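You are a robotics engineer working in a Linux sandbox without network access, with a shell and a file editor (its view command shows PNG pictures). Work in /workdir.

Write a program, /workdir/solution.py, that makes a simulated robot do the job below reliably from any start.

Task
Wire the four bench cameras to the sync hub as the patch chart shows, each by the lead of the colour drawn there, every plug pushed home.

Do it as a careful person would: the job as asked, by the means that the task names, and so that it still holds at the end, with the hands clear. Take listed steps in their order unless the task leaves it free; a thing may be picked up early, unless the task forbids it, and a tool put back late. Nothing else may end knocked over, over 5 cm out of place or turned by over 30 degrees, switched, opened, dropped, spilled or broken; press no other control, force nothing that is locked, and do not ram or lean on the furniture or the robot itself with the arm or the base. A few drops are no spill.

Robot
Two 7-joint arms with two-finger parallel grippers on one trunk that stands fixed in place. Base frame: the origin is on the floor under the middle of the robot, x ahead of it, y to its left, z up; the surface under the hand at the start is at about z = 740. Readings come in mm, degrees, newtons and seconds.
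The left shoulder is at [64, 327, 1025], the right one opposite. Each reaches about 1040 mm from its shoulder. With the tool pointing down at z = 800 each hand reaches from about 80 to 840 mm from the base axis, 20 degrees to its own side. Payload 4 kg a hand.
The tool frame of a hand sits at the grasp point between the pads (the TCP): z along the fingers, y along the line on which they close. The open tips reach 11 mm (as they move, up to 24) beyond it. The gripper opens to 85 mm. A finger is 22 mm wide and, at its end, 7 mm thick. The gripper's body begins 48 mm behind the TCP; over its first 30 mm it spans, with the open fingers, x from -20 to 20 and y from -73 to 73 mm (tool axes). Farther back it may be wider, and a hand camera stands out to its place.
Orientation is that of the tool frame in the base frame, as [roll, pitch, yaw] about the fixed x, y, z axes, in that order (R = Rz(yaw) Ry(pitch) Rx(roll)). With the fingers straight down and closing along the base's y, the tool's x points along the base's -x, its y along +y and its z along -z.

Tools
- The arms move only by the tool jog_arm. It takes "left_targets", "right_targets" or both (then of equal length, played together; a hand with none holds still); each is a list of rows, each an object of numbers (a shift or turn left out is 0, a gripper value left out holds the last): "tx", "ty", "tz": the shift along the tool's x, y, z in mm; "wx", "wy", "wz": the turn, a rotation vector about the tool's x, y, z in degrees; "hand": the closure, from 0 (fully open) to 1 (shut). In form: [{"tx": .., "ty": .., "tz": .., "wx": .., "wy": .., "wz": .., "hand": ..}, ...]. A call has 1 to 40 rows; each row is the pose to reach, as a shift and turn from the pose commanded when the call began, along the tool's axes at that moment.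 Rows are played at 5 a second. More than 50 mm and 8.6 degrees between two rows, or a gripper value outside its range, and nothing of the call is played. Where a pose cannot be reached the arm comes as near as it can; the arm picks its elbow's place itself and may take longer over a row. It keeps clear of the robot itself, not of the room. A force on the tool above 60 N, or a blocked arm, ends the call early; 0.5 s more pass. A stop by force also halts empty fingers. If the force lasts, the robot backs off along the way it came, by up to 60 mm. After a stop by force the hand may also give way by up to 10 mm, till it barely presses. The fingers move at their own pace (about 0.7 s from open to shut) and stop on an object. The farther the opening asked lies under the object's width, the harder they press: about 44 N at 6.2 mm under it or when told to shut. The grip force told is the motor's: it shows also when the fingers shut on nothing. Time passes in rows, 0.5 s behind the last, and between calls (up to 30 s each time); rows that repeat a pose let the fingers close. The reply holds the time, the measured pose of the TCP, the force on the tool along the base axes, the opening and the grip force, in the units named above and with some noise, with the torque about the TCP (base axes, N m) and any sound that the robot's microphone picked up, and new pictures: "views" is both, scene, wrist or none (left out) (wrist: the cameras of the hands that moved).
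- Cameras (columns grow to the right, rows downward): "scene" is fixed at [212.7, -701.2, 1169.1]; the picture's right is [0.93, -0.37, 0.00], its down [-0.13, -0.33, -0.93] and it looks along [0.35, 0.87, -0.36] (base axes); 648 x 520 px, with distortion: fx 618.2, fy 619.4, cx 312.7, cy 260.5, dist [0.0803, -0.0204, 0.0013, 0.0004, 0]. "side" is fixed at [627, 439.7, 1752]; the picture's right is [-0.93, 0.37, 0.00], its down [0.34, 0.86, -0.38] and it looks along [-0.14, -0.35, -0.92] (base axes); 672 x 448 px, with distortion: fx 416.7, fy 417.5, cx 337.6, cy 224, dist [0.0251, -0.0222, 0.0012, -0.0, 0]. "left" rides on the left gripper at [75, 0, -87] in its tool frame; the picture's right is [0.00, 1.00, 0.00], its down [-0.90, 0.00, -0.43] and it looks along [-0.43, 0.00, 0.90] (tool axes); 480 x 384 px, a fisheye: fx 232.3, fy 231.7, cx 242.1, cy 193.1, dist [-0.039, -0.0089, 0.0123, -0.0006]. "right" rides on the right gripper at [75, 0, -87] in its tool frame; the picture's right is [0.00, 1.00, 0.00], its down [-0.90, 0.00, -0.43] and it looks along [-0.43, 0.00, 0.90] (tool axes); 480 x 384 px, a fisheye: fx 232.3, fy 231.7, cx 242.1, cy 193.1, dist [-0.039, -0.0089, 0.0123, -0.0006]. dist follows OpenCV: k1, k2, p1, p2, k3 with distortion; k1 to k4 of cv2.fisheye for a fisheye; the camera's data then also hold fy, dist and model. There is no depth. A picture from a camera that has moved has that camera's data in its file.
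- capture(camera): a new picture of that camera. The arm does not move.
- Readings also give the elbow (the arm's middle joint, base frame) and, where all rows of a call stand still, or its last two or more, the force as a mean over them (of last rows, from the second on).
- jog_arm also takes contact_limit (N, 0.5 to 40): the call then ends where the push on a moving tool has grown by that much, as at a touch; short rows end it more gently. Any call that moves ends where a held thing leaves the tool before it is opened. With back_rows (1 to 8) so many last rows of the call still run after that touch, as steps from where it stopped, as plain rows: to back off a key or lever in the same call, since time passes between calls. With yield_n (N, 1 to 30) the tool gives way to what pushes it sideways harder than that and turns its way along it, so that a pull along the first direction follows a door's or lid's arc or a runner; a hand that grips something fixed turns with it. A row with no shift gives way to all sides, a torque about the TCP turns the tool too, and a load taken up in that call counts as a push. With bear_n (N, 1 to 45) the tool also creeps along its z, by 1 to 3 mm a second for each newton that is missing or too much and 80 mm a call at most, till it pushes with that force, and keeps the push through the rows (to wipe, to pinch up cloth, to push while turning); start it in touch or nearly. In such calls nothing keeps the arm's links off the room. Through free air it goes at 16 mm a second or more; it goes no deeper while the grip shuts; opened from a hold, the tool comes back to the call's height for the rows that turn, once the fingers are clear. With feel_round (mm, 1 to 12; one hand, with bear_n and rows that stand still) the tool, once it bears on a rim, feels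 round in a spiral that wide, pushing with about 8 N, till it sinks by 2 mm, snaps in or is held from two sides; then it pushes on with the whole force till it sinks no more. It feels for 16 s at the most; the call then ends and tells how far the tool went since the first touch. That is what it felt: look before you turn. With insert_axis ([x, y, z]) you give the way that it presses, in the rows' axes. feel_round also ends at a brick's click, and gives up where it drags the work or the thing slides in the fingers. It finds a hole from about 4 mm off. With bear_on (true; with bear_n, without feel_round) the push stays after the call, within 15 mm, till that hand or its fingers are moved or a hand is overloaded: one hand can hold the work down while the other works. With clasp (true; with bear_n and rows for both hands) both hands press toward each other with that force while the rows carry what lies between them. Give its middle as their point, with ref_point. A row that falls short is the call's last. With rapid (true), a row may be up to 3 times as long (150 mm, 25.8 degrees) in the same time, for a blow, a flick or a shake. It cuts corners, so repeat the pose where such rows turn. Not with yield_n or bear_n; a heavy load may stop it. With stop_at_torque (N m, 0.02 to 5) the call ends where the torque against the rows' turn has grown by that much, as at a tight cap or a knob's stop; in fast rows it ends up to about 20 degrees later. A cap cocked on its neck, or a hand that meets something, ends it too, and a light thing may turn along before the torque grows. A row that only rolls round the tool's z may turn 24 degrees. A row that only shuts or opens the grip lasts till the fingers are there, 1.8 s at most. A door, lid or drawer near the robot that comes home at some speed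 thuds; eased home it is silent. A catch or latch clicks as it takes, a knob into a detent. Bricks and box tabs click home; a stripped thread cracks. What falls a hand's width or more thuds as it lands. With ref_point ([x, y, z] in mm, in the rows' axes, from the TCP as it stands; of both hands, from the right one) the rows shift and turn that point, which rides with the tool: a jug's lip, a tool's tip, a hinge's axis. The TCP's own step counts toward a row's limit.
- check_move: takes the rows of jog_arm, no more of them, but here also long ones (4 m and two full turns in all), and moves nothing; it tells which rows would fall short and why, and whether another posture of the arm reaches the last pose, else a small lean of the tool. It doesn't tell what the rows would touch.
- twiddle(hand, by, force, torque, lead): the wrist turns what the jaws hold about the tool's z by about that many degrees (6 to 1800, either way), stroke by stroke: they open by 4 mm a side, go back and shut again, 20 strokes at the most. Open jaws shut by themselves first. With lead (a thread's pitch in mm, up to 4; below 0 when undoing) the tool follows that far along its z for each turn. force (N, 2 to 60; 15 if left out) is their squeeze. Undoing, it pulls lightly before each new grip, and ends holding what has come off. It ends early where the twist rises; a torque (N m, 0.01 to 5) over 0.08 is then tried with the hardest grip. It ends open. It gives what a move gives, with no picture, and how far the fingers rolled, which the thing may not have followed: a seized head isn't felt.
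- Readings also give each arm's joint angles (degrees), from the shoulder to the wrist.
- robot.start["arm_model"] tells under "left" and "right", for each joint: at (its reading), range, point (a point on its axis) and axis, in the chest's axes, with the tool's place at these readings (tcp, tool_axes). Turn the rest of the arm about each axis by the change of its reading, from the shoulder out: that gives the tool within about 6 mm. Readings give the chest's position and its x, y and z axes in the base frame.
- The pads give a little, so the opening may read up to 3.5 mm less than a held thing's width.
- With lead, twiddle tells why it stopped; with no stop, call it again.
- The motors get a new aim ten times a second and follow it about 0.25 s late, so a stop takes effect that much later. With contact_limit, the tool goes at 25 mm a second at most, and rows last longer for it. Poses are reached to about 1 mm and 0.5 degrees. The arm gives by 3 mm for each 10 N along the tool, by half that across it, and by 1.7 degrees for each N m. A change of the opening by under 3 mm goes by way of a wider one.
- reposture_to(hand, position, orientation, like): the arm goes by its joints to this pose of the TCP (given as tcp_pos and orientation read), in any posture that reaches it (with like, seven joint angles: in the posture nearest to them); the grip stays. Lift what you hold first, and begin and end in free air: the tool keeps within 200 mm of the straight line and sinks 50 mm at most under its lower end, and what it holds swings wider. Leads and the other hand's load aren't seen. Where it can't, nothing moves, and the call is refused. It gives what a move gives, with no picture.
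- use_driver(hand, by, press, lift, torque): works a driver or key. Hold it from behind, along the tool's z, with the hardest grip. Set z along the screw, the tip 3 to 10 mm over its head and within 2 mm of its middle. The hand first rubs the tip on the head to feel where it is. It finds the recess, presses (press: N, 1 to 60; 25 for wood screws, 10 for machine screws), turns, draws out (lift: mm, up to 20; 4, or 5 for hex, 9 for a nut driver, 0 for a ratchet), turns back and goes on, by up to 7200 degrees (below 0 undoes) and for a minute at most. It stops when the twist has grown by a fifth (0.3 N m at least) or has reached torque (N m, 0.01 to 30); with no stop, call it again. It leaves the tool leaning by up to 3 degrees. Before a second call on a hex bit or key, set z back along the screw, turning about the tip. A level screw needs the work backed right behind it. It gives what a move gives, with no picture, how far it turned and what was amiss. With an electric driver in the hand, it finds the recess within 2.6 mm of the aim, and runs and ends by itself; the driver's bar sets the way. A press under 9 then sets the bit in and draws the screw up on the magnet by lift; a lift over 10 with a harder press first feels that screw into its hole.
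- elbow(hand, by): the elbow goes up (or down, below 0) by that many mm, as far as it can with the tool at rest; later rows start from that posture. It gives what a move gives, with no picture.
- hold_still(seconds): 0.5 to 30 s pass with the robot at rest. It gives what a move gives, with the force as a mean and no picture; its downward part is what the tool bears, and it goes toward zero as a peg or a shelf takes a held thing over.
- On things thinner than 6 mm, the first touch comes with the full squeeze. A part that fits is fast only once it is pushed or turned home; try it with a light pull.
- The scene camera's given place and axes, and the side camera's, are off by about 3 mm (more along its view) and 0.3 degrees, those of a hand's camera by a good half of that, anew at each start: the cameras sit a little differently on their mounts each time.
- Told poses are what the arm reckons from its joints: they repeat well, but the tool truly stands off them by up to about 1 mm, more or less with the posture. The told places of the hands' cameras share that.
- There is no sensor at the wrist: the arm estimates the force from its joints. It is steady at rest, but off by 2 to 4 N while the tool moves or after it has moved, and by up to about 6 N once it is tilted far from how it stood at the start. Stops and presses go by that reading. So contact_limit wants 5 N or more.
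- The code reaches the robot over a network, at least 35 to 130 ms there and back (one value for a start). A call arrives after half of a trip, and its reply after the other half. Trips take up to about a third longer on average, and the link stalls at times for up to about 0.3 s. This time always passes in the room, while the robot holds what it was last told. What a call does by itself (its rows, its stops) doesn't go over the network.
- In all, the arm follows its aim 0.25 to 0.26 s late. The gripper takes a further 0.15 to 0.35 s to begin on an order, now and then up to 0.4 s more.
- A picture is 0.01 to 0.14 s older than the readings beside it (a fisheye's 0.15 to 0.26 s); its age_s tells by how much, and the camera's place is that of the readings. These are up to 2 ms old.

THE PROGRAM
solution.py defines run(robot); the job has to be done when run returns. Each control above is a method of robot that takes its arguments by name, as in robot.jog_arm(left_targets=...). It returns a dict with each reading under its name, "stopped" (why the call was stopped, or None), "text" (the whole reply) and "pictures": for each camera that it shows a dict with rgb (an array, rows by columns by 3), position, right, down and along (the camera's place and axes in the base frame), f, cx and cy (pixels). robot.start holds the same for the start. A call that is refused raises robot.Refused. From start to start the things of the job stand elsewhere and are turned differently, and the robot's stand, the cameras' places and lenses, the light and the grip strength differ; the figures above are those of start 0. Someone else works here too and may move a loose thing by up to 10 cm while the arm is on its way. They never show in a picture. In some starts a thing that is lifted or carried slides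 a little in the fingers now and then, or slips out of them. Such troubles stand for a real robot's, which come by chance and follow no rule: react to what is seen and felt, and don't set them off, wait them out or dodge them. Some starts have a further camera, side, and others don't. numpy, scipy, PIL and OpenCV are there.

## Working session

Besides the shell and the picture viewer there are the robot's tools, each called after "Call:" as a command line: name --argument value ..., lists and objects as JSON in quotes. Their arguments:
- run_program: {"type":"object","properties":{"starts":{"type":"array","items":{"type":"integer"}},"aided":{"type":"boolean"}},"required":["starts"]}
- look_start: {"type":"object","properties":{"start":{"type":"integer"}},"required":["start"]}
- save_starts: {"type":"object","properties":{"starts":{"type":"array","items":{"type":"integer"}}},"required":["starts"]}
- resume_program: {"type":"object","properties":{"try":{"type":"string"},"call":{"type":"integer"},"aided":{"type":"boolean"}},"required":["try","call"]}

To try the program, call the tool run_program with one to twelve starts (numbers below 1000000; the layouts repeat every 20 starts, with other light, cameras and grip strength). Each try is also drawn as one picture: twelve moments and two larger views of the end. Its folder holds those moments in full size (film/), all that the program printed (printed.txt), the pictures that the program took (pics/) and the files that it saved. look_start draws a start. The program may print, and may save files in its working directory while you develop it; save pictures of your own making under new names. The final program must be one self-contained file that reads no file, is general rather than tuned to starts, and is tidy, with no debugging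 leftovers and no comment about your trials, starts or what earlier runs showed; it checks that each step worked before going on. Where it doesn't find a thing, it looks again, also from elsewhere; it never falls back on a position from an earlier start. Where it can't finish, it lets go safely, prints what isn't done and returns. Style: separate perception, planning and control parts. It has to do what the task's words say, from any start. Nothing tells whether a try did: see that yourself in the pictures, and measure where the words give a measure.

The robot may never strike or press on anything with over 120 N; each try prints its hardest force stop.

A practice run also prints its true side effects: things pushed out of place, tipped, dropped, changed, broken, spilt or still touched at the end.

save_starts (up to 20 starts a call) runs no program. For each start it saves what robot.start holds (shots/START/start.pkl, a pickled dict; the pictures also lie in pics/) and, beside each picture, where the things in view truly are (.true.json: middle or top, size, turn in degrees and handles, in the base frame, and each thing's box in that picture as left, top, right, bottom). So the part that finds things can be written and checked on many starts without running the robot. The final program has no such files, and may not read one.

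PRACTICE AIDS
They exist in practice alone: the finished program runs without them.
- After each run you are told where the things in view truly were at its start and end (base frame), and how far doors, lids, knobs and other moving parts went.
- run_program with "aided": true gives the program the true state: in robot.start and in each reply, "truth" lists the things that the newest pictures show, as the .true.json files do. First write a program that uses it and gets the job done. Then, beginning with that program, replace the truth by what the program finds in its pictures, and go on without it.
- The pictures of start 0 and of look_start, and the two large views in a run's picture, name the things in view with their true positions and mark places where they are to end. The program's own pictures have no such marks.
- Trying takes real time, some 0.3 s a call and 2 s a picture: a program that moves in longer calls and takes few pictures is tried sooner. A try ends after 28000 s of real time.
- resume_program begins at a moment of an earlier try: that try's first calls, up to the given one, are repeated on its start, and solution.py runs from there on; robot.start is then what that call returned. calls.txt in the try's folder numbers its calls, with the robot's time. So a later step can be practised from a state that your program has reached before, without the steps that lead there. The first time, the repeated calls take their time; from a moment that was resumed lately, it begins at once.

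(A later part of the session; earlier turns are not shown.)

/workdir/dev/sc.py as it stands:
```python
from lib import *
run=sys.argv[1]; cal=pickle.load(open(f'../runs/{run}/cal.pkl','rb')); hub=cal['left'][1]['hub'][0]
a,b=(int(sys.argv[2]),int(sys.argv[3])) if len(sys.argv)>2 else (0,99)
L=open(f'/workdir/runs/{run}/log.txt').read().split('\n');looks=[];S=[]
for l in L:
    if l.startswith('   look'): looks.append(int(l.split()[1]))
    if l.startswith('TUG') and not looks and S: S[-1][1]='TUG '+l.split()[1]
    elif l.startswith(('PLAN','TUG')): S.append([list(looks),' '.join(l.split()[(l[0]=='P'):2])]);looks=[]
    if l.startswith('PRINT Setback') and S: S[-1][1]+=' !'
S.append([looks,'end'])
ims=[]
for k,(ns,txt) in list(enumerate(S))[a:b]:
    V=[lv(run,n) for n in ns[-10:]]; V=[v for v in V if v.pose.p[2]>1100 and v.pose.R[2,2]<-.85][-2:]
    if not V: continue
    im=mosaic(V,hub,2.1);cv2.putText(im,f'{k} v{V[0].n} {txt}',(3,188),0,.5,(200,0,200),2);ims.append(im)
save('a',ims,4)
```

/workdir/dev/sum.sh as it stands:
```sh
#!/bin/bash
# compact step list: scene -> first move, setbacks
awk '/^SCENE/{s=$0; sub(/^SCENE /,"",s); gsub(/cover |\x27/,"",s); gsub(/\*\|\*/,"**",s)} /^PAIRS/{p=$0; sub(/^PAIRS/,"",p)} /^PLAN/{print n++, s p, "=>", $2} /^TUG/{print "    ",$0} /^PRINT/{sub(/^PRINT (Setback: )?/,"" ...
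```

Call:
run_program --starts '[180,181,182,183,184,186,188,189,193,194,196,198]'

```text
start 180: the program ran to its end; ended at 405 s after 273 calls; force stops 0; side effects: none; picture: runs/028_start180/film.png
truly, at the start (base frame, mm): yellow patch lead middle [402.0, 71.0, 744.0]; yellow plug middle [516.0, 150.0, 746.0], turned -67.0 degrees; yellow plug middle [506.0, 99.0, 747.0], turned -55.0 degrees; red patch lead middle [470.0, -242.0, 743.0]; red plug middle [560.0, -149.0, 746.0], turned -62.0 degrees; red plug middle [598.0, -219.0, 746.0], turned -62.0 degrees; green patch lead middle [475.0, 428.0, 743.0]; green plug middle [604.0, 422.0, 746.0], turned -111.0 degrees; green plug middle [576.0, 347.0, 746.0], turned -111.0 degrees; blue patch lead middle [493.0, -32.0, 743.0]; blue plug middle [610.0, 23.0, 746.0], turned -79.0 degrees; blue plug middle [620.0, -56.0, 746.0], turned -83.0 degrees
truly, at the end (base frame, mm): yellow patch lead middle [540.0, 243.0, 756.0]; yellow plug middle [647.0, 390.0, 782.0], turned -90.0 degrees; yellow plug middle [647.0, 97.0, 782.0], turned -90.0 degrees; red patch lead middle [531.0, 149.0, 758.0]; red plug middle [647.0, 270.0, 782.0], turned -90.0 degrees; red plug middle [646.0, 29.0, 781.0], turned -90.0 degrees; green patch lead middle [531.0, 2.0, 757.0]; green plug middle [646.0, 130.0, 782.0], turned -89.0 degrees; green plug middle [646.0, -110.0, 782.0], turned -90.0 degrees; blue patch lead middle [538.0, -81.0, 760.0]; blue plug middle [646.0, 62.0, 781.0], turned -90.0 degrees; blue plug middle [646.0, -230.0, 782.0], turned -90.0 degrees
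All four cameras are wired as the chart shows.

start 181: the program ran to its end; ended at 653 s after 360 calls; force stops 0; side effects: none; picture: runs/028_start181/film.png
truly, at the start (base frame, mm): yellow patch lead middle [377.0, 61.0, 744.0]; yellow plug middle [476.0, 146.0, 746.0], turned -67.0 degrees; yellow plug middle [505.0, 73.0, 747.0], turned -70.0 degrees; red patch lead middle [374.0, -117.0, 744.0]; red plug middle [505.0, -123.0, 746.0], turned -110.0 degrees; red plug middle [474.0, -197.0, 746.0], turned -112.0 degrees; green patch lead middle [377.0, 412.0, 743.0]; green plug middle [500.0, 453.0, 746.0], turned -90.0 degrees; green plug middle [500.0, 373.0, 746.0], turned -90.0 degrees; blue patch lead middle [378.0, -4.0, 745.0]; blue plug middle [513.0, 15.0, 746.0], turned -99.0 degrees; blue plug middle [486.0, -68.0, 747.0], turned -102.0 degrees; patch chart middle [827.0, 162.0, 918.0], turned -86.0 degrees
truly, at the end (base frame, mm): yellow patch lead middle [438.0, 239.0, 759.0]; yellow plug middle [547.0, 390.0, 782.0], turned -90.0 degrees; yellow plug middle [546.0, 97.0, 782.0], turned -90.0 degrees; red patch lead middle [431.0, 154.0, 757.0]; red plug middle [546.0, 269.0, 781.0], turned -89.0 degrees; red plug middle [546.0, 29.0, 782.0], turned -90.0 degrees; green patch lead middle [431.0, 13.0, 758.0]; green plug middle [546.0, 131.0, 782.0], turned -90.0 degrees; green plug middle [546.0, -110.0, 782.0], turned -90.0 degrees; blue patch lead middle [440.0, -83.0, 757.0]; blue plug middle [547.0, 63.0, 782.0], turned -90.0 degrees; blue plug middle [546.0, -230.0, 782.0], turned -91.0 degrees
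Setback: the red plug slipped out of the fingers.
All four cameras are wired as the chart shows.

start 182: the program ran to its end; ended at 373 s after 242 calls; force stops 0; side effects: none; picture: runs/028_start182/film.png
truly, at the start (base frame, mm): yellow patch lead middle [430.0, 35.0, 743.0]; yellow plug middle [528.0, 103.0, 746.0], turned -62.0 degrees; yellow plug middle [566.0, 32.0, 746.0], turned -62.0 degrees; red patch lead middle [319.0, -311.0, 741.0]; red plug middle [427.0, -240.0, 746.0], turned -75.0 degrees; red plug middle [448.0, -317.0, 746.0], turned -75.0 degrees; green patch lead middle [343.0, 305.0, 742.0]; green plug middle [473.0, 310.0, 746.0], turned -106.0 degrees; green plug middle [451.0, 233.0, 746.0], turned -106.0 degrees; blue patch lead middle [364.0, -88.0, 743.0]; blue plug middle [488.0, -51.0, 746.0], turned -91.0 degrees; blue plug middle [486.0, -131.0, 746.0], turned -91.0 degrees; patch chart middle [863.0, -102.0, 918.0], turned -93.0 degrees
truly, at the end (base frame, mm): yellow patch lead middle [490.0, 150.0, 756.0]; yellow plug middle [597.0, 290.0, 782.0], turned -90.0 degrees; yellow plug middle [597.0, -3.0, 782.0], turned -90.0 degrees; red patch lead middle [481.0, 50.0, 759.0]; red plug middle [596.0, 170.0, 782.0], turned -90.0 degrees; red plug middle [596.0, -71.0, 782.0], turned -90.0 degrees; green patch lead middle [482.0, -101.0, 757.0]; green plug middle [596.0, 30.0, 782.0], turned -89.0 degrees; green plug middle [596.0, -210.0, 782.0], turned -90.0 degrees; blue patch lead middle [488.0, -179.0, 760.0]; blue plug middle [596.0, -37.0, 782.0], turned -90.0 degrees; blue plug middle [596.0, -330.0, 782.0], turned -90.0 degrees
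Setback: the green plug slipped out of the fingers.
All four cameras are wired as the chart shows.

start 183: the program ran to its end; ended at 418 s after 275 calls; force stops 0; side effects: none; picture: runs/028_start183/film.png
truly, at the start (base frame, mm): yellow patch lead middle [355.0, -39.0, 744.0]; yellow plug middle [455.0, 44.0, 746.0], turned -68.0 degrees; yellow plug middle [484.0, -32.0, 746.0], turned -69.0 degrees; red patch lead middle [313.0, -324.0, 743.0]; red plug middle [425.0, -259.0, 746.0], turned -78.0 degrees; red plug middle [441.0, -337.0, 746.0], turned -78.0 degrees; green patch lead middle [375.0, 374.0, 743.0]; green plug middle [499.0, 337.0, 746.0], turned -124.0 degrees; green plug middle [454.0, 271.0, 746.0], turned -124.0 degrees; blue patch lead middle [374.0, -176.0, 743.0]; blue plug middle [483.0, -108.0, 746.0], turned -77.0 degrees; blue plug middle [503.0, -185.0, 746.0], turned -76.0 degrees; patch chart middle [829.0, 27.0, 918.0], turned -96.0 degrees
truly, at the end (base frame, mm): yellow patch lead middle [439.0, 143.0, 757.0]; yellow plug middle [547.0, 290.0, 782.0], turned -90.0 degrees; yellow plug middle [546.0, -3.0, 782.0], turned -90.0 degrees; red patch lead middle [432.0, 52.0, 758.0]; red plug middle [547.0, 170.0, 782.0], turned -90.0 degrees; red plug middle [546.0, -71.0, 782.0], turned -90.0 degrees; green patch lead middle [431.0, -88.0, 758.0]; green plug middle [546.0, 31.0, 781.0], turned -90.0 degrees; green plug middle [546.0, -210.0, 782.0], turned -90.0 degrees; blue patch lead middle [440.0, -184.0, 757.0]; blue plug middle [546.0, -38.0, 782.0], turned -90.0 degrees; blue plug middle [546.0, -330.0, 782.0], turned -90.0 degrees
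All four cameras are wired as the chart shows.

start 184: the program ran to its end; ended at 526 s after 320 calls; force stops 0; side effects: none; picture: runs/028_start184/film.png
truly, at the start (base frame, mm): yellow patch lead middle [291.0, 197.0, 744.0]; yellow plug middle [410.0, 249.0, 746.0], turned -84.0 degrees; yellow plug middle [419.0, 169.0, 746.0], turned -84.0 degrees; red patch lead middle [332.0, -233.0, 743.0]; red plug middle [459.0, -211.0, 746.0], turned -98.0 degrees; red plug middle [448.0, -290.0, 746.0], turned -98.0 degrees; green patch lead middle [272.0, 305.0, 744.0]; green plug middle [381.0, 380.0, 746.0], turned -76.0 degrees; green plug middle [401.0, 298.0, 747.0], turned -73.0 degrees; blue patch lead middle [271.0, -26.0, 743.0]; blue plug middle [380.0, 43.0, 746.0], turned -75.0 degrees; blue plug middle [400.0, -34.0, 746.0], turned -75.0 degrees; patch chart middle [763.0, -1.0, 918.0], turned -75.0 degrees
truly, at the end (base frame, mm): yellow patch lead middle [389.0, 244.0, 756.0]; yellow plug middle [496.0, 389.0, 781.0], turned -89.0 degrees; yellow plug middle [497.0, 97.0, 782.0], turned -90.0 degrees; red patch lead middle [381.0, 150.0, 758.0]; red plug middle [497.0, 270.0, 782.0], turned -90.0 degrees; red plug middle [497.0, 29.0, 782.0], turned -90.0 degrees; green patch lead middle [381.0, 2.0, 757.0]; green plug middle [496.0, 131.0, 782.0], turned -90.0 degrees; green plug middle [497.0, -110.0, 782.0], turned -90.0 degrees; blue patch lead middle [388.0, -80.0, 760.0]; blue plug middle [497.0, 63.0, 782.0], turned -90.0 degrees; blue plug middle [497.0, -230.0, 782.0], turned -90.0 degrees
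Setback: something is in the way of the left hand's fingers.
Setback: there is no room for the hand at the green plug.
All four cameras are wired as the chart shows.

start 186: the program ran to its end; ended at 1323 s after 691 calls; force stops 0; side effects: none; picture: runs/028_start186/film.png
truly, at the start (base frame, mm): yellow patch lead middle [384.0, 15.0, 743.0]; yellow plug middle [478.0, 104.0, 746.0], turned -65.0 degrees; yellow plug middle [512.0, 31.0, 746.0], turned -65.0 degrees; red patch lead middle [303.0, -239.0, 744.0]; red plug middle [426.0, -243.0, 747.0], turned -114.0 degrees; red plug middle [405.0, -338.0, 746.0], turned -118.0 degrees; green patch lead middle [311.0, 288.0, 743.0]; green plug middle [429.0, 341.0, 746.0], turned -84.0 degrees; green plug middle [438.0, 261.0, 746.0], turned -84.0 degrees; blue patch lead middle [304.0, -117.0, 744.0]; blue plug middle [401.0, -25.0, 747.0], turned -62.0 degrees; blue plug middle [428.0, -100.0, 746.0], turned -64.0 degrees; patch chart middle [775.0, 73.0, 918.0], turned -90.0 degrees
truly, at the end (base frame, mm): yellow patch lead middle [393.0, 22.0, 750.0]; yellow plug middle [478.0, 104.0, 746.0], turned -71.0 degrees; yellow plug middle [546.0, -3.0, 782.0], turned -90.0 degrees; red patch lead middle [393.0, 54.0, 753.0]; red plug middle [547.0, 170.0, 782.0], turned -90.0 degrees; red plug middle [446.0, -126.0, 746.0], turned -145.0 degrees; green patch lead middle [311.0, 288.0, 743.0]; green plug middle [429.0, 341.0, 746.0], turned -84.0 degrees; green plug middle [438.0, 261.0, 746.0], turned -84.0 degrees; blue patch lead middle [414.0, -4.0, 754.0]; blue plug middle [547.0, -37.0, 782.0], turned -90.0 degrees; blue plug middle [490.0, -83.0, 746.0], turned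 -117.0 degrees; patch chart middle [775.0, 73.0, 918.0], turned -90.0 degrees
hut at 19.2 mm, not on the red plug's sides.
Setback: the fingers shut at 13.3 mm, not on the red plug's sides.
Setback: the fingers shut at 13.3 mm, not on the red plug's sides.
Setback: the fingers shut at 13.3 mm, not on the red plug's sides.
Setback: the fingers shut at 13.3 mm, not on the red plug's sides.
Setback: the fingers shut at 13.3 mm, not on the red plug's sides.
Setback: the fingers shut at 13.3 mm, not on the red plug's sides.
Setback: the fingers shut at 13.3 mm, not on the red plug's sides.
Setback: the fingers shut at 13.3 mm, not on the red plug's sides.
Setback: the fingers shut at 13.3 mm, not on the red plug's sides.
Setback: the fingers shut at 13.3 mm, not on the red plug's sides.
Setback: the fingers shut at 13.3 mm, not on the red plug's sides.
Setback: the red cable isn't where it was.
Setback: the fingers shut at 12.8 mm, not on the red plug's sides.
Setback: the fingers shut at 13.3 mm, not on the red plug's sides.
Setback: something is in the way of the right hand's fingers.
Setback: the fingers shut at 13.3 mm, not on the red plug's sides.
Setback: the fingers shut at 13.3 mm, not on the red plug's sides.
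Setback: the fingers shut at 13.3 mm, not on the red plug's sides.
Setback: the fingers shut at 13.3 mm, not on the red plug's sides.
Setback: something is in the way of the right hand's fingers.
Setback: the fingers shut at 13.3 mm, not on the red plug's sides.
Setback: the fingers shut at 13.3 mm, not on the red plug's sides.
Setback: the fingers shut at 13.3 mm, not on the red plug's sides.
Setback: the fingers shut at 13.3 mm, not on the red plug's sides.
Setback: the fingers shut at 12.8 mm, not on the red cable.
Setback: the fingers shut at 13.3 mm, not on the red plug's sides.
Setback: the fingers shut at 13.3 mm, not on the red plug's sides.
Setback: the fingers shut at 12.8 mm, not on the red plug's sides.
Setback: the fingers shut at 12.8 mm, not on the red plug's sides.
Setback: the fingers shut at 13.3 mm, not on the red plug's sides.
Setback: the fingers shut at 13.3 mm, not on the red plug's sides.
Setback: the fingers shut at 12.8 mm, not on the red plug's sides.
Setback: the fingers shut at 13.3 mm, not on the red plug's sides.
Setback: the blue plug slipped out of the fingers.
Setback: the blue plug slipped out of the fingers.
Giving up: too many moves have failed.
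Not done: the yellow lead to camera A, the red lead to port 5, the green lead to port 2, the green lead to camera C, the blue lead to camera D.

start 188: the program ran to its end; ended at 414 s after 267 calls; force stops 0; side effects: none; picture: runs/028_start188/film.png
truly, at the start (base frame, mm): yellow patch lead middle [428.0, 35.0, 743.0]; yellow plug middle [553.0, 67.0, 746.0], turned -94.0 degrees; yellow plug middle [548.0, -13.0, 746.0], turned -94.0 degrees; red patch lead middle [462.0, -436.0, 743.0]; red plug middle [542.0, -335.0, 746.0], turned -57.0 degrees; red plug middle [587.0, -402.0, 746.0], turned -57.0 degrees; green patch lead middle [364.0, 312.0, 743.0]; green plug middle [487.0, 272.0, 746.0], turned -126.0 degrees; green plug middle [440.0, 207.0, 746.0], turned -126.0 degrees; blue patch lead middle [430.0, -138.0, 743.0]; blue plug middle [534.0, -61.0, 746.0], turned -71.0 degrees; blue plug middle [560.0, -137.0, 746.0], turned -71.0 degrees
truly, at the end (base frame, mm): yellow patch lead middle [488.0, 139.0, 759.0]; yellow plug middle [597.0, 290.0, 782.0], turned -90.0 degrees; yellow plug middle [597.0, -3.0, 782.0], turned -90.0 degrees; red patch lead middle [482.0, 56.0, 757.0]; red plug middle [597.0, 170.0, 782.0], turned -90.0 degrees; red plug middle [596.0, -71.0, 782.0], turned -90.0 degrees; green patch lead middle [481.0, -89.0, 759.0]; green plug middle [597.0, 31.0, 782.0], turned -90.0 degrees; green plug middle [596.0, -210.0, 782.0], turned -90.0 degrees; blue patch lead middle [490.0, -184.0, 756.0]; blue plug middle [596.0, -37.0, 782.0], turned -90.0 degrees; blue plug middle [596.0, -330.0, 782.0], turned -90.0 degrees
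All four cameras are wired as the chart shows.

start 189: the program ran to its end; ended at 468 s after 304 calls; force stops 0; side effects: none; picture: runs/028_start189/film.png
truly, at the start (base frame, mm): yellow patch lead middle [460.0, 105.0, 743.0]; yellow plug middle [589.0, 110.0, 746.0], turned -106.0 degrees; yellow plug middle [567.0, 33.0, 746.0], turned -106.0 degrees; red patch lead middle [486.0, -136.0, 744.0]; red plug middle [613.0, -155.0, 746.0], turned -115.0 degrees; red plug middle [580.0, -227.0, 746.0], turned -116.0 degrees; green patch lead middle [537.0, 317.0, 743.0]; green plug middle [655.0, 372.0, 746.0], turned -83.0 degrees; green plug middle [664.0, 292.0, 746.0], turned -83.0 degrees; blue patch lead middle [486.0, -96.0, 744.0]; blue plug middle [602.0, -31.0, 746.0], turned -79.0 degrees; blue plug middle [613.0, -111.0, 747.0], turned -78.0 degrees
truly, at the end (base frame, mm): yellow patch lead middle [588.0, 188.0, 759.0]; yellow plug middle [696.0, 340.0, 781.0], turned -90.0 degrees; yellow plug middle [696.0, 47.0, 782.0], turned -90.0 degrees; red patch lead middle [582.0, 107.0, 757.0]; red plug middle [696.0, 220.0, 782.0], turned -90.0 degrees; red plug middle [697.0, -21.0, 782.0], turned -90.0 degrees; green patch lead middle [581.0, -38.0, 759.0]; green plug middle [697.0, 81.0, 782.0], turned -90.0 degrees; green plug middle [696.0, -160.0, 782.0], turned -90.0 degrees; blue patch lead middle [590.0, -133.0, 757.0]; blue plug middle [697.0, 13.0, 782.0], turned -90.0 degrees; blue plug middle [697.0, -280.0, 782.0], turned -90.0 degrees; patch chart middle [941.0, -25.0, 918.0], turned -92.0 degrees
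Setback: the left hand was stopped: stopped in row 4 (left hand): the held thing left the tool; the commanded pose is now the measured one.
Setback: the green plug slipped out of the fingers.
All four cameras are wired as the chart shows.

start 193: the program ran to its end; ended at 481 s after 315 calls; force stops 0; side effects: none; picture: runs/028_start193/film.png
truly, at the start (base frame, mm): yellow patch lead middle [433.0, 78.0, 743.0]; yellow plug middle [528.0, 166.0, 746.0], turned -65.0 degrees; yellow plug middle [562.0, 93.0, 746.0], turned -65.0 degrees; red patch lead middle [477.0, -175.0, 743.0]; red plug middle [591.0, -113.0, 746.0], turned -80.0 degrees; red plug middle [605.0, -192.0, 746.0], turned -80.0 degrees; green patch lead middle [437.0, 379.0, 743.0]; green plug middle [565.0, 357.0, 746.0], turned -118.0 degrees; green plug middle [528.0, 286.0, 746.0], turned -118.0 degrees; blue patch lead middle [475.0, 57.0, 746.0]; blue plug middle [609.0, 39.0, 746.0], turned -115.0 degrees; blue plug middle [574.0, -33.0, 746.0], turned -115.0 degrees
truly, at the end (base frame, mm): yellow patch lead middle [538.0, 237.0, 759.0]; yellow plug middle [647.0, 390.0, 782.0], turned -90.0 degrees; yellow plug middle [646.0, 97.0, 782.0], turned -90.0 degrees; red patch lead middle [534.0, 172.0, 759.0]; red plug middle [647.0, 270.0, 782.0], turned -91.0 degrees; red plug middle [646.0, 30.0, 782.0], turned -93.0 degrees; green patch lead middle [530.0, 10.0, 761.0]; green plug middle [646.0, 130.0, 783.0], turned -90.0 degrees; green plug middle [646.0, -110.0, 783.0], turned -91.0 degrees; blue patch lead middle [535.0, -84.0, 759.0]; blue plug middle [646.0, 63.0, 782.0], turned -89.0 degrees; blue plug middle [646.0, -230.0, 782.0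], turned -90.0 degrees; patch chart middle [894.0, -33.0, 918.0], turned -82.0 degrees
Setback: the blue plug doesn't go into its socket.
All four cameras are wired as the chart shows.

start 194: the program ran to its end; ended at 367 s after 241 calls; force stops 0; side effects: none; picture: runs/028_start194/film.png
truly, at the start (base frame, mm): yellow patch lead middle [317.0, 52.0, 744.0]; yellow plug middle [428.0, 116.0, 746.0], turned -79.0 degrees; yellow plug middle [449.0, 34.0, 746.0], turned -81.0 degrees; red patch lead middle [315.0, -360.0, 743.0]; red plug middle [412.0, -287.0, 746.0], turned -72.0 degrees; red plug middle [454.0, -363.0, 746.0], turned -79.0 degrees; green patch lead middle [294.0, 198.0, 743.0]; green plug middle [415.0, 252.0, 746.0], turned -83.0 degrees; green plug middle [418.0, 174.0, 746.0], turned -84.0 degrees; blue patch lead middle [328.0, -176.0, 743.0]; blue plug middle [446.0, -126.0, 746.0], turned -84.0 degrees; blue plug middle [453.0, -205.0, 746.0], turned -89.0 degrees; patch chart middle [776.0, 27.0, 918.0], turned -95.0 degrees
truly, at the end (base frame, mm): yellow patch lead middle [390.0, 94.0, 757.0]; yellow plug middle [497.0, 240.0, 782.0], turned -90.0 degrees; yellow plug middle [496.0, -53.0, 782.0], turned -90.0 degrees; red patch lead middle [381.0, 1.0, 758.0]; red plug middle [497.0, 120.0, 782.0], turned -90.0 degrees; red plug middle [496.0, -121.0, 782.0], turned -90.0 degrees; green patch lead middle [381.0, -148.0, 757.0]; green plug middle [496.0, -19.0, 782.0], turned -90.0 degrees; green plug middle [496.0, -260.0, 782.0], turned -90.0 degrees; blue patch lead middle [388.0, -230.0, 760.0]; blue plug middle [496.0, -87.0, 782.0], turned -90.0 degrees; blue plug middle [496.0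, -380.0, 782.0], turned -90.0 degrees
All four cameras are wired as the chart shows.

start 196: the program ran to its end; ended at 652 s after 399 calls; force stops 0; side effects: none; picture: runs/028_start196/film.png
truly, at the start (base frame, mm): yellow patch lead middle [345.0, 40.0, 744.0]; yellow plug middle [472.0, 18.0, 746.0], turned -117.0 degrees; yellow plug middle [437.0, -53.0, 747.0], turned -121.0 degrees; red patch lead middle [328.0, -401.0, 743.0]; red plug middle [437.0, -332.0, 746.0], turned -76.0 degrees; red plug middle [457.0, -410.0, 746.0], turned -76.0 degrees; green patch lead middle [249.0, 168.0, 743.0]; green plug middle [378.0, 172.0, 746.0], turned -106.0 degrees; green plug middle [356.0, 97.0, 747.0], turned -106.0 degrees; blue patch lead middle [341.0, -87.0, 743.0]; blue plug middle [469.0, -109.0, 746.0], turned -118.0 degrees; blue plug middle [431.0, -180.0, 746.0], turned -118.0 degrees; patch chart middle [776.0, -172.0, 918.0], turned -79.0 degrees
truly, at the end (base frame, mm): yellow patch lead middle [389.0, 42.0, 756.0]; yellow plug middle [497.0, 190.0, 782.0], turned -90.0 degrees; yellow plug middle [496.0, -103.0, 782.0], turned -90.0 degrees; red patch lead middle [381.0, -53.0, 758.0]; red plug middle [497.0, 70.0, 782.0], turned -90.0 degrees; red plug middle [496.0, -171.0, 782.0], turned -90.0 degrees; green patch lead middle [381.0, -195.0, 759.0]; green plug middle [496.0, -69.0, 782.0], turned -90.0 degrees; green plug middle [496.0, -310.0, 782.0], turned -90.0 degrees; blue patch lead middle [388.0, -281.0, 759.0]; blue plug middle [496.0, -137.0, 782.0], turned -90.0 degrees; blue plug middle [496.0, -430.0, 782.0], turned -90.0 degrees
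Setback: the red plug slipped out of the fingers.
Setback: the red plug lies under another lead.
Setback: the red plug lies under another lead.
Setback: the red plug lies under another lead.
All four cameras are wired as the chart shows.

start 198: the program ran to its end; ended at 457 s after 303 calls; force stops 0; side effects: none; picture: runs/028_start198/film.png
truly, at the start (base frame, mm): yellow patch lead middle [470.0, 37.0, 743.0]; yellow plug middle [552.0, 139.0, 746.0], turned -56.0 degrees; yellow plug middle [595.0, 72.0, 747.0], turned -60.0 degrees; red patch lead middle [475.0, -255.0, 743.0]; red plug middle [592.0, -201.0, 746.0], turned -83.0 degrees; red plug middle [602.0, -281.0, 746.0], turned -83.0 degrees; green patch lead middle [531.0, 227.0, 743.0]; green plug middle [649.0, 280.0, 746.0], turned -84.0 degrees; green plug middle [658.0, 200.0, 746.0], turned -84.0 degrees; blue patch lead middle [502.0, -5.0, 744.0]; blue plug middle [631.0, 4.0, 746.0], turned -104.0 degrees; blue plug middle [611.0, -74.0, 746.0], turned -104.0 degrees
truly, at the end (base frame, mm): yellow patch lead middle [590.0, 193.0, 756.0]; yellow plug middle [697.0, 340.0, 782.0], turned -90.0 degrees; yellow plug middle [696.0, 47.0, 782.0], turned -90.0 degrees; red patch lead middle [581.0, 97.0, 758.0]; red plug middle [696.0, 220.0, 781.0], turned -90.0 degrees; red plug middle [696.0, -21.0, 782.0], turned -90.0 degrees; green patch lead middle [582.0, -56.0, 758.0]; green plug middle [696.0, 80.0, 782.0], turned -87.0 degrees; green plug middle [696.0, -160.0, 782.0], turned -90.0 degrees; blue patch lead middle [588.0, -127.0, 760.0]; blue plug middle [696.0, 13.0, 782.0], turned -90.0 degrees; blue plug middle [696.0, -280.0, 782.0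], turned -90.0 degrees
All four cameras are wired as the chart shows.
```

```bash
cd /workdir; dev/sum.sh 028_start186 | cut -c1-170 | head -42; cd dev; python3 sc.py 028_start186 0 16
```

```text
0 y:-67,129,23|-33,52,26 r:-119,-230,-23|-142,-326,-29 g:-117,363,8|-107,283,6 b:-145,-2,29|-118,-77,27 [] yb0b rb2r => rLr>(-230,-64,45)
1 y:-67,129,23|-32,56,20 r:-226,-68,46|-142,-326,-32 g:-116,363,7|-107,283,6 b:-144,2,28|-117,-77,27 [] yb0b rb1b => bLl>(-70,224,45)
2 y:-68,129,23|-32,56,20 r:-229,-25,53|-142,-325,-31 g:-117,363,8|-107,283,7 b:-80,198,47|-109,-87,-20 [rL<y0.1] yb0b rb1b => bRl>(-150,160,-15)
3 y:-67,129,23|-33,53,27 r:-229,-25,57|-142,-325,-30 g:-117,363,8|-107,283,6 b:-82,178,-4|-142,165,16 [rL<y0.3] => yRl>3
4 y:-67,128,17|* r:-268,-23,66|-142,-325,-30 g:-117,363,8|-108,283,6 b:-82,178,-4|-142,166,17 [] => rLl>(-110,64,45)
     ! the fingers shut at 19.2 mm, not on the red plug's sides.
5 y:-66,129,18|* r:-270,-25,65|-142,-325,-30 g:-116,363,7|-107,283,6 b:-82,178,-4|-142,165,16 [] => rLr>(-110,64,45)
     ! the fingers shut at 13.3 mm, not on the red plug's sides.
6 y:-67,128,18|* r:-271,-28,63|-142,-324,-29 g:-117,363,8|-107,283,6 b:-82,178,-4|-142,165,17 [] => rLl(5,0)>(-110,64,45)
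     TUG red None
     ! the fingers shut at 13.3 mm, not on the red plug's sides.
7 y:-66,128,17|* r:-272,-26,67|-142,-324,-28 g:-116,363,8|-107,283,6 b:-81,178,-4|-142,165,17 [] => rLr(5,0)>(-110,64,45)
     TUG red None
     ! the fingers shut at 13.3 mm, not on the red plug's sides.
8 y:-66,128,18|* r:-271,-34,61|-141,-324,-28 g:-116,362,7|-107,282,6 b:-82,177,-4|-142,165,16 [] => rLl(-5,0)>(-110,64,45)
     TUG red None
     ! the fingers shut at 13.3 mm, not on the red plug's sides.
9 y:-66,129,18|* r:-272,-34,62|-141,-324,-28 g:-116,363,7|-107,283,6 b:-81,178,-4|-142,165,16 [] => rLr(-5,0)>(-110,64,45)
     TUG red None
     ! the fingers shut at 13.3 mm, not on the red plug's sides.
10 y:-66,128,17|* r:-293,-31,85|-141,-323,-26 g:-116,363,8|-107,283,6 b:-82,178,-4|-142,165,17 [] => rLl>(-110,64,45)
     TUG red None
     ! the fingers shut at 13.3 mm, not on the red plug's sides.
11 y:-67,129,18|* r:-294,-30,86|-141,-322,-26 g:-117,363,8|-107,283,6 b:-82,178,-4|-142,166,17 [] => rLl(-15,0)>(-110,64,45)
     TUG red None
     ! the fingers shut at 13.3 mm, not on the red plug's sides.
12 y:-67,128,18|* r:-293,-31,85|-140,-323,-27 g:-117,362,8|-107,283,6 b:-82,177,-4|-142,165,16 [] => rLr>(-110,64,45)
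     TUG red None
     ! the fingers shut at 13.3 mm, not on the red plug's sides.
13 y:-66,128,18|* r:-292,-32,83|-140,-323,-26 g:-116,363,8|-107,283,6 b:-82,178,-4|-142,165,16 [] => rLr(-15,0)>(-110,64,45)
     TUG red None
     ! the fingers shut at 13.3 mm, not on the red plug's sides.
14 y:-67,128,17|* r:-293,-33,84|-140,-323,-26 g:-117,363,8|-108,283,6 b:-82,178,-4|-142,165,17 [] => rLl(5,0)>(-110,64,45)
     TUG red None
     ! the fingers shut at 13.3 mm, not on the red plug's sides.
15 y:-66,129,18|* r:-293,-33,84|-141,-322,-26 g:-117,363,8|-107,283,6 b:-81,178,-4|-142,166,17 [] => rLr(5,0)>(-110,64,45)
     TUG red None
     ! the fingers shut at 13.3 mm, not on the red plug's sides.
16 y:-67,129,18|* r:-291,-34,83|-141,-323,-26 g:-117,363,8|-108,283,7 b:-82,178,-4|-142,165,16 [] => rLl(-5,0)>(-110,64,45)
     TUG red ('right', (-291, -34, -97), (-220, -282, -90))
     ! the red cable isn't where it was.
17 y:-67,128,18|* r:-291,-34,83|-140,-322,-26 g:-116,363,8|-107,283,6 b:-81,178,-4|-142,165,16 [] => rLl(-5,0)>(-110,64,45)
```

View /workdir/view/a.png

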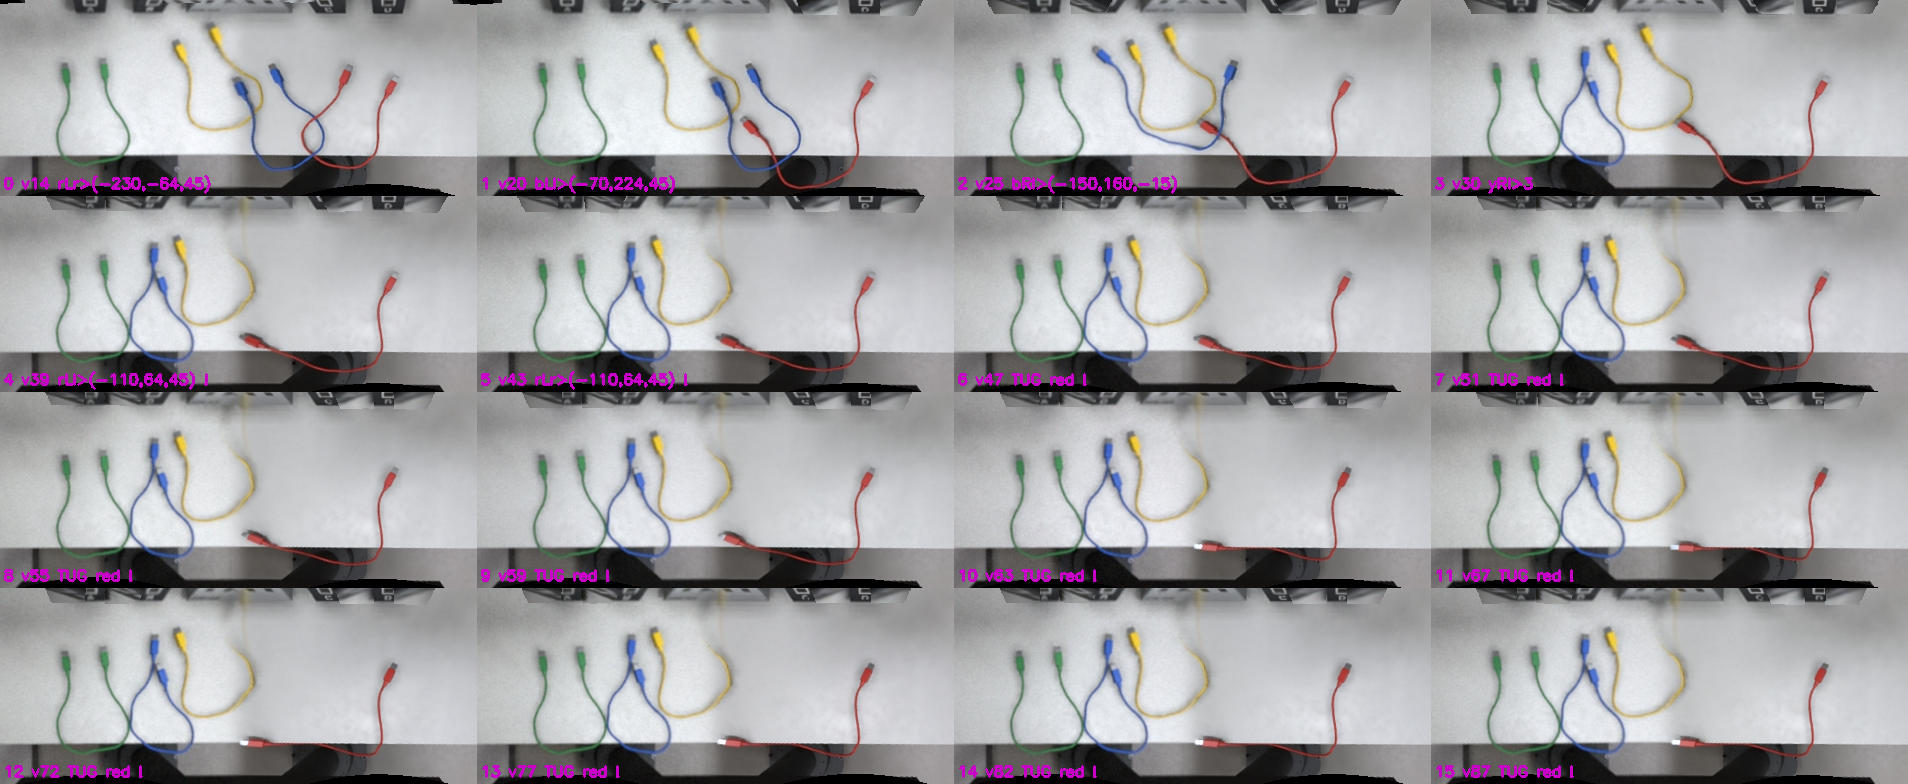

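```bash
cd /workdir; ls; wc -l parts/*.py; cat parts/75_hand.py
```

```text
__pycache__
dev
parts
pics
runs
shots
solution.py
start0
view
   122 parts/10_geometry.py
   156 parts/20_view.py
   175 parts/30_fixtures.py
   109 parts/40_calib.py
   258 parts/50_leads.py
    92 parts/60_plan.py
   103 parts/63_pair.py
   336 parts/65_order.py
   103 parts/67_tug.py
   127 parts/70_arm.py
   208 parts/75_hand.py
   348 parts/80_job.py
  2137 total


# ======================================================================================
# Control: handling a plug
# ======================================================================================


class Hand(Arm):
    """Takes a plug from the table, and pushes it into a socket or lays it down."""

    LIFT = 65.0  # carries a plug over the plugs and cables that are in their sockets
    SLIP = 2.5  # a plug that has slid more than this in the fingers is taken anew
    RELEASE = 19.5  # an opening that keeps the fingers off the neighbouring plugs
    WIDE = 34.0  # an opening in which a plug that its cable turns doesn't jam
    NARROW = 18.5  # an opening that lets no other cable in beside the plug
    SQUEEZE = 7.0  # the opening asked for to hold a plug with the full force
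    AIMS = [(0, 0), (0, 2.5), (0, -2.5), (2.5, 0), (-2.5, 0), (0, 5), (0, -5)]

    def __init__(self, robot, side):
        super().__init__(robot, side)
        self.colour = None
        self.held = None  # the held plug's pose in the tool frame
        self.advance = None  # where the picture showed its front when it was taken

    @property
    def bench(self):
        return BenchMap(self.calibration.fixtures["hub"])

    def socket(self, name):
        """A socket's pose as this arm reckons it: a camera's by its letter, a port's by number."""
        fixtures = self.calibration.fixtures
        return fixtures.get(name) if name in LETTERS else fixtures["hub"].shifted(y=-port_offset(int(name)))

    def pick(self, colour, plug, grip, seated, obstacles):
        for attempt in range(3):
            plug, view = self._sight(colour, plug, grip, seated)
            grip = grip.with_room(plug, obstacles, self.reach, self.bench)
            if not grip:
                raise Setback(f"there is no room for the hand at the {colour} plug")
            across = leads_across(view, colour, plug, 5)
            if len(across) < 2:
                break
            if np.ptp(across) > 20 or attempt == 2:
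                raise Setback(f"the {colour} plug lies under another lead")
            plug = self._draw_out(plug, grip, across)
        crowded = len(leads_across(view, colour, plug, 17)) > 2 and not grip.askew
        self._take(colour, plug, grip.on(plug), self.NARROW if crowded else grip.opening)
        self.advance = plug_advance(self.look(), colour, self.pose @ self.held)
        if self.advance is None:
            self.held = None
            raise Setback(f"the {colour} plug doesn't show between the fingers")
        room = min(0.0, -35 - self.bench.place(plug)[0])
        self._carry(self.pose.moved(self.LIFT * UP + room * self.bench.frame.R[:, 0]), step=18)

    def _sight(self, colour, plug, grip, seated):
        """Stop over a plug; returns where it lies now, and the picture."""
        for _ in range(2):
            self.go(grip.on(plug).moved(HOVER * UP), opening=grip.opening, rest=2)
            view = self.look()
            found = [pose for _, pose in find_plugs(view, colour, self.bench, seated)]
            nearest = min(found, key=lambda pose: sum(pose.gap(plug)), default=None)
            distance, angle = nearest.gap(plug) if nearest else (np.inf, np.inf)
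            if distance > 35 or angle > 25:
                raise Setback(f"the {colour} plug isn't where it was")
            plug = nearest
            if distance < 8 and angle < 8:
                break
        return plug, view

    def _draw_out(self, plug, grip, across):
        """Slide a plug from under a lead that lies across it, held by the end that is free."""
        if across.mean() > -BODY_LENGTH / 2:
            hold, way = np.clip(across.min() - 3, -18, 0), across.min() - NOSE_LENGTH - 20
        else:
            hold, way = np.clip(across.max() + 31, 0, 20), across.max() + BODY_LENGTH + 30
        self._close_at(grip.on(plug.shifted(x=hold)), self.NARROW)
        start = self.pose
        self.move(start.moved(2 * UP + way * plug.R[:, 0]), step=5, contact_limit=8)
        plug = plug.moved((self.pose.p - start.p) * [1, 1, 0])
        self.withdraw()
        return plug

    def tug(self, tug):
        """Take a cable, draw it along above the other leads, and lay it down."""
        self.go(tug.start.moved(HOVER * UP), opening=tug.OPENING, rest=2)
        offset = cable_offset(self.look(), tug.colour, Pose.level([*tug.start.p[:2], TABLE_Z + 5], tug.start.yaw))
        if offset is None:
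            raise Setback(f"the {tug.colour} cable isn't where it was")
        self._close_at(tug.start.shifted(y=offset), tug.OPENING, 0.0)
        if not 0.8 < self.opening < 3 * CABLE_RADIUS:
            raise Setback(f"the fingers shut at {self.opening} mm, not on the {tug.colour} cable")
        for tool in tug.path:
            if not self.move(tool, step=8, spin=5, contact_limit=8):
                break
        self.move(self.pose.moved((tug.start.p[2] + 5 - self.pose.p[2]) * UP), step=8, contact_limit=8)
        self.withdraw()

    def _close_at(self, tool, opening, squeeze=SQUEEZE):
        """Lower the open fingers to a pose and shut them; a cable may keep them a little higher."""
        self.go(tool.moved(22 * UP), opening=opening, rest=2 * (abs(opening - self.opening) > 2))
        self.settle(tool.moved(22 * UP), 1.5)
        self.move(tool, step=8, contact_limit=10)
        above = self.pose.p[2] - tool.p[2]
        if above > 5.5:
            raise Setback(f"something is in the way of the {self.side} hand's fingers")
        self.settle(tool.moved(max(above, 0) * UP), 1.2)
        self.grip(squeeze)

    def _take(self, colour, plug, tool, opening):
        """Close on a plug's sides and note how it sits in the hand."""
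        self._close_at(tool, opening)
        if abs(self.opening - BODY_WIDTH) > 0.9:
            raise Setback(f"the fingers shut at {self.opening} mm, not on the {colour} plug's sides")
        between = Pose.level([*self.pose.p[:2], plug.p[2]], self.pose.yaw)
        middle = between.local(plug.world([-BODY_LENGTH / 2, 0, 0]))[0]
        self.colour, self.held = colour, self.pose.inverse() @ between.shifted(x=middle + BODY_LENGTH / 2)

    def _carry(self, *path, step=25, **options):
        try:
            self.go(*path, step=step, **options)
        finally:
            if self.opening < BODY_HEIGHT - 3:
                self.held = None
        if self.held is None:
            raise Slip(f"the {self.colour} plug slipped out of the fingers")

    def put_down(self, place):
        tool = self.bench.plug_at(place) @ self.held.inverse()
        self._carry(tool.moved(self.LIFT * UP), tool.moved(15 * UP))
        self.move(tool, step=5, contact_limit=8)
        self.withdraw(self.WIDE)

    def let_go(self, place):
        """Lay down what the hand still holds, and take it clear."""
        try:
            if self.held:
                self.put_down(place)
        except Setback as setback:
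            print(f"Setback: {setback}.")
        self.withdraw()

    def withdraw(self, opening=RELEASE):
        """Open the fingers and rise clear of the leads."""
        if self.shut:
            self.grip(max(opening, self.opening + 4.5))
        self.held = None
        if self.pose.p[2] < SOCKET_Z + 70:
            back = -unit(self.pose.R[:, 1] @ turn("z", 90))
            self.move(self.pose.moved(25 * UP + 4 * back), self.pose.moved(70 * UP + 30 * back), step=18, rest=2)

    def plug_in(self, socket):
        """Put the held plug into a socket, let go of it and see that it is home."""
        ahead, home = socket.R[:, 0], socket @ self.held.inverse()
        self._carry(home.moved(17 * UP - 80 * ahead), home.moved(6 * UP - 34 * ahead), rest=2)
        self._check_grip()
        if not any(self._enter(socket.shifted(y=y, z=z)) for y, z in self.AIMS):
            raise Setback(f"the {self.colour} plug doesn't go into its socket")
        self.withdraw()
        self.see_home(self.colour, socket, self.look())

    def _sits_as_taken(self):
        advance = plug_advance(self.look(), self.colour, self.pose @ self.held)
        return advance is not None and abs(advance - self.advance) <= self.SLIP

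    def _check_grip(self):
        if not self._sits_as_taken():
            raise Setback(f"the {self.colour} plug has slid in the fingers")

    def _depth(self, socket):
        return socket.local((self.pose @ self.held).p)[0]

    def _enter(self, aim):
        """Try the nose at one aim; push on if it goes in, else draw back."""
        ahead, home = aim.R[:, 0], aim @ self.held.inverse()
        before = home.moved(-(NOSE_LENGTH + 4) * ahead)
        self._carry(before, step=10)
        self.settle(before)
        start = self.pose
        snaps = self.heard["snap"]
        self.move(home.moved(-2 * ahead), step=3, contact_limit=14)
        if self._depth(aim) > 4 - NOSE_LENGTH:
            guided = self.pose.p - start.p
            self._push(aim, guided - ahead * (guided @ ahead))
            if self.heard["snap"] > snaps or (self._depth(aim) > -3 and self._sits_as_taken()):
                return True
        self._carry(before.moved(-2 * ahead), step=5)
        self._check_grip()
        return False

    def _push(self, socket, sideways=0.0):
        beyond = (14 - self._depth(socket)) * socket.R[:, 0]
        self.move(self.pose.moved(beyond + sideways), step=2.5, contact_limit=20)

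    def see_home(self, colour, socket, view, doubted=False):
        """Take hold of a plug again and push it if it is in doubt or shows a gap to its socket."""
        for most_gap in (-np.inf if doubted else 1.7, 2.6, 3.2):
            advance = plug_advance(view, colour, socket.shifted(x=-4))
            if advance is not None and 4 - advance < most_gap:
                return
            if advance is None or most_gap > 3:
                raise Setback(f"the {colour} plug isn't home")
            plug = socket.shifted(x=advance - 4)
            self.go(Grip().on(plug).moved(70 * UP), opening=self.RELEASE + 2)
            self._take(colour, plug, Grip().on(plug), self.RELEASE + 2)
            self._push(socket)
            self.withdraw()
            view = self.look()
```

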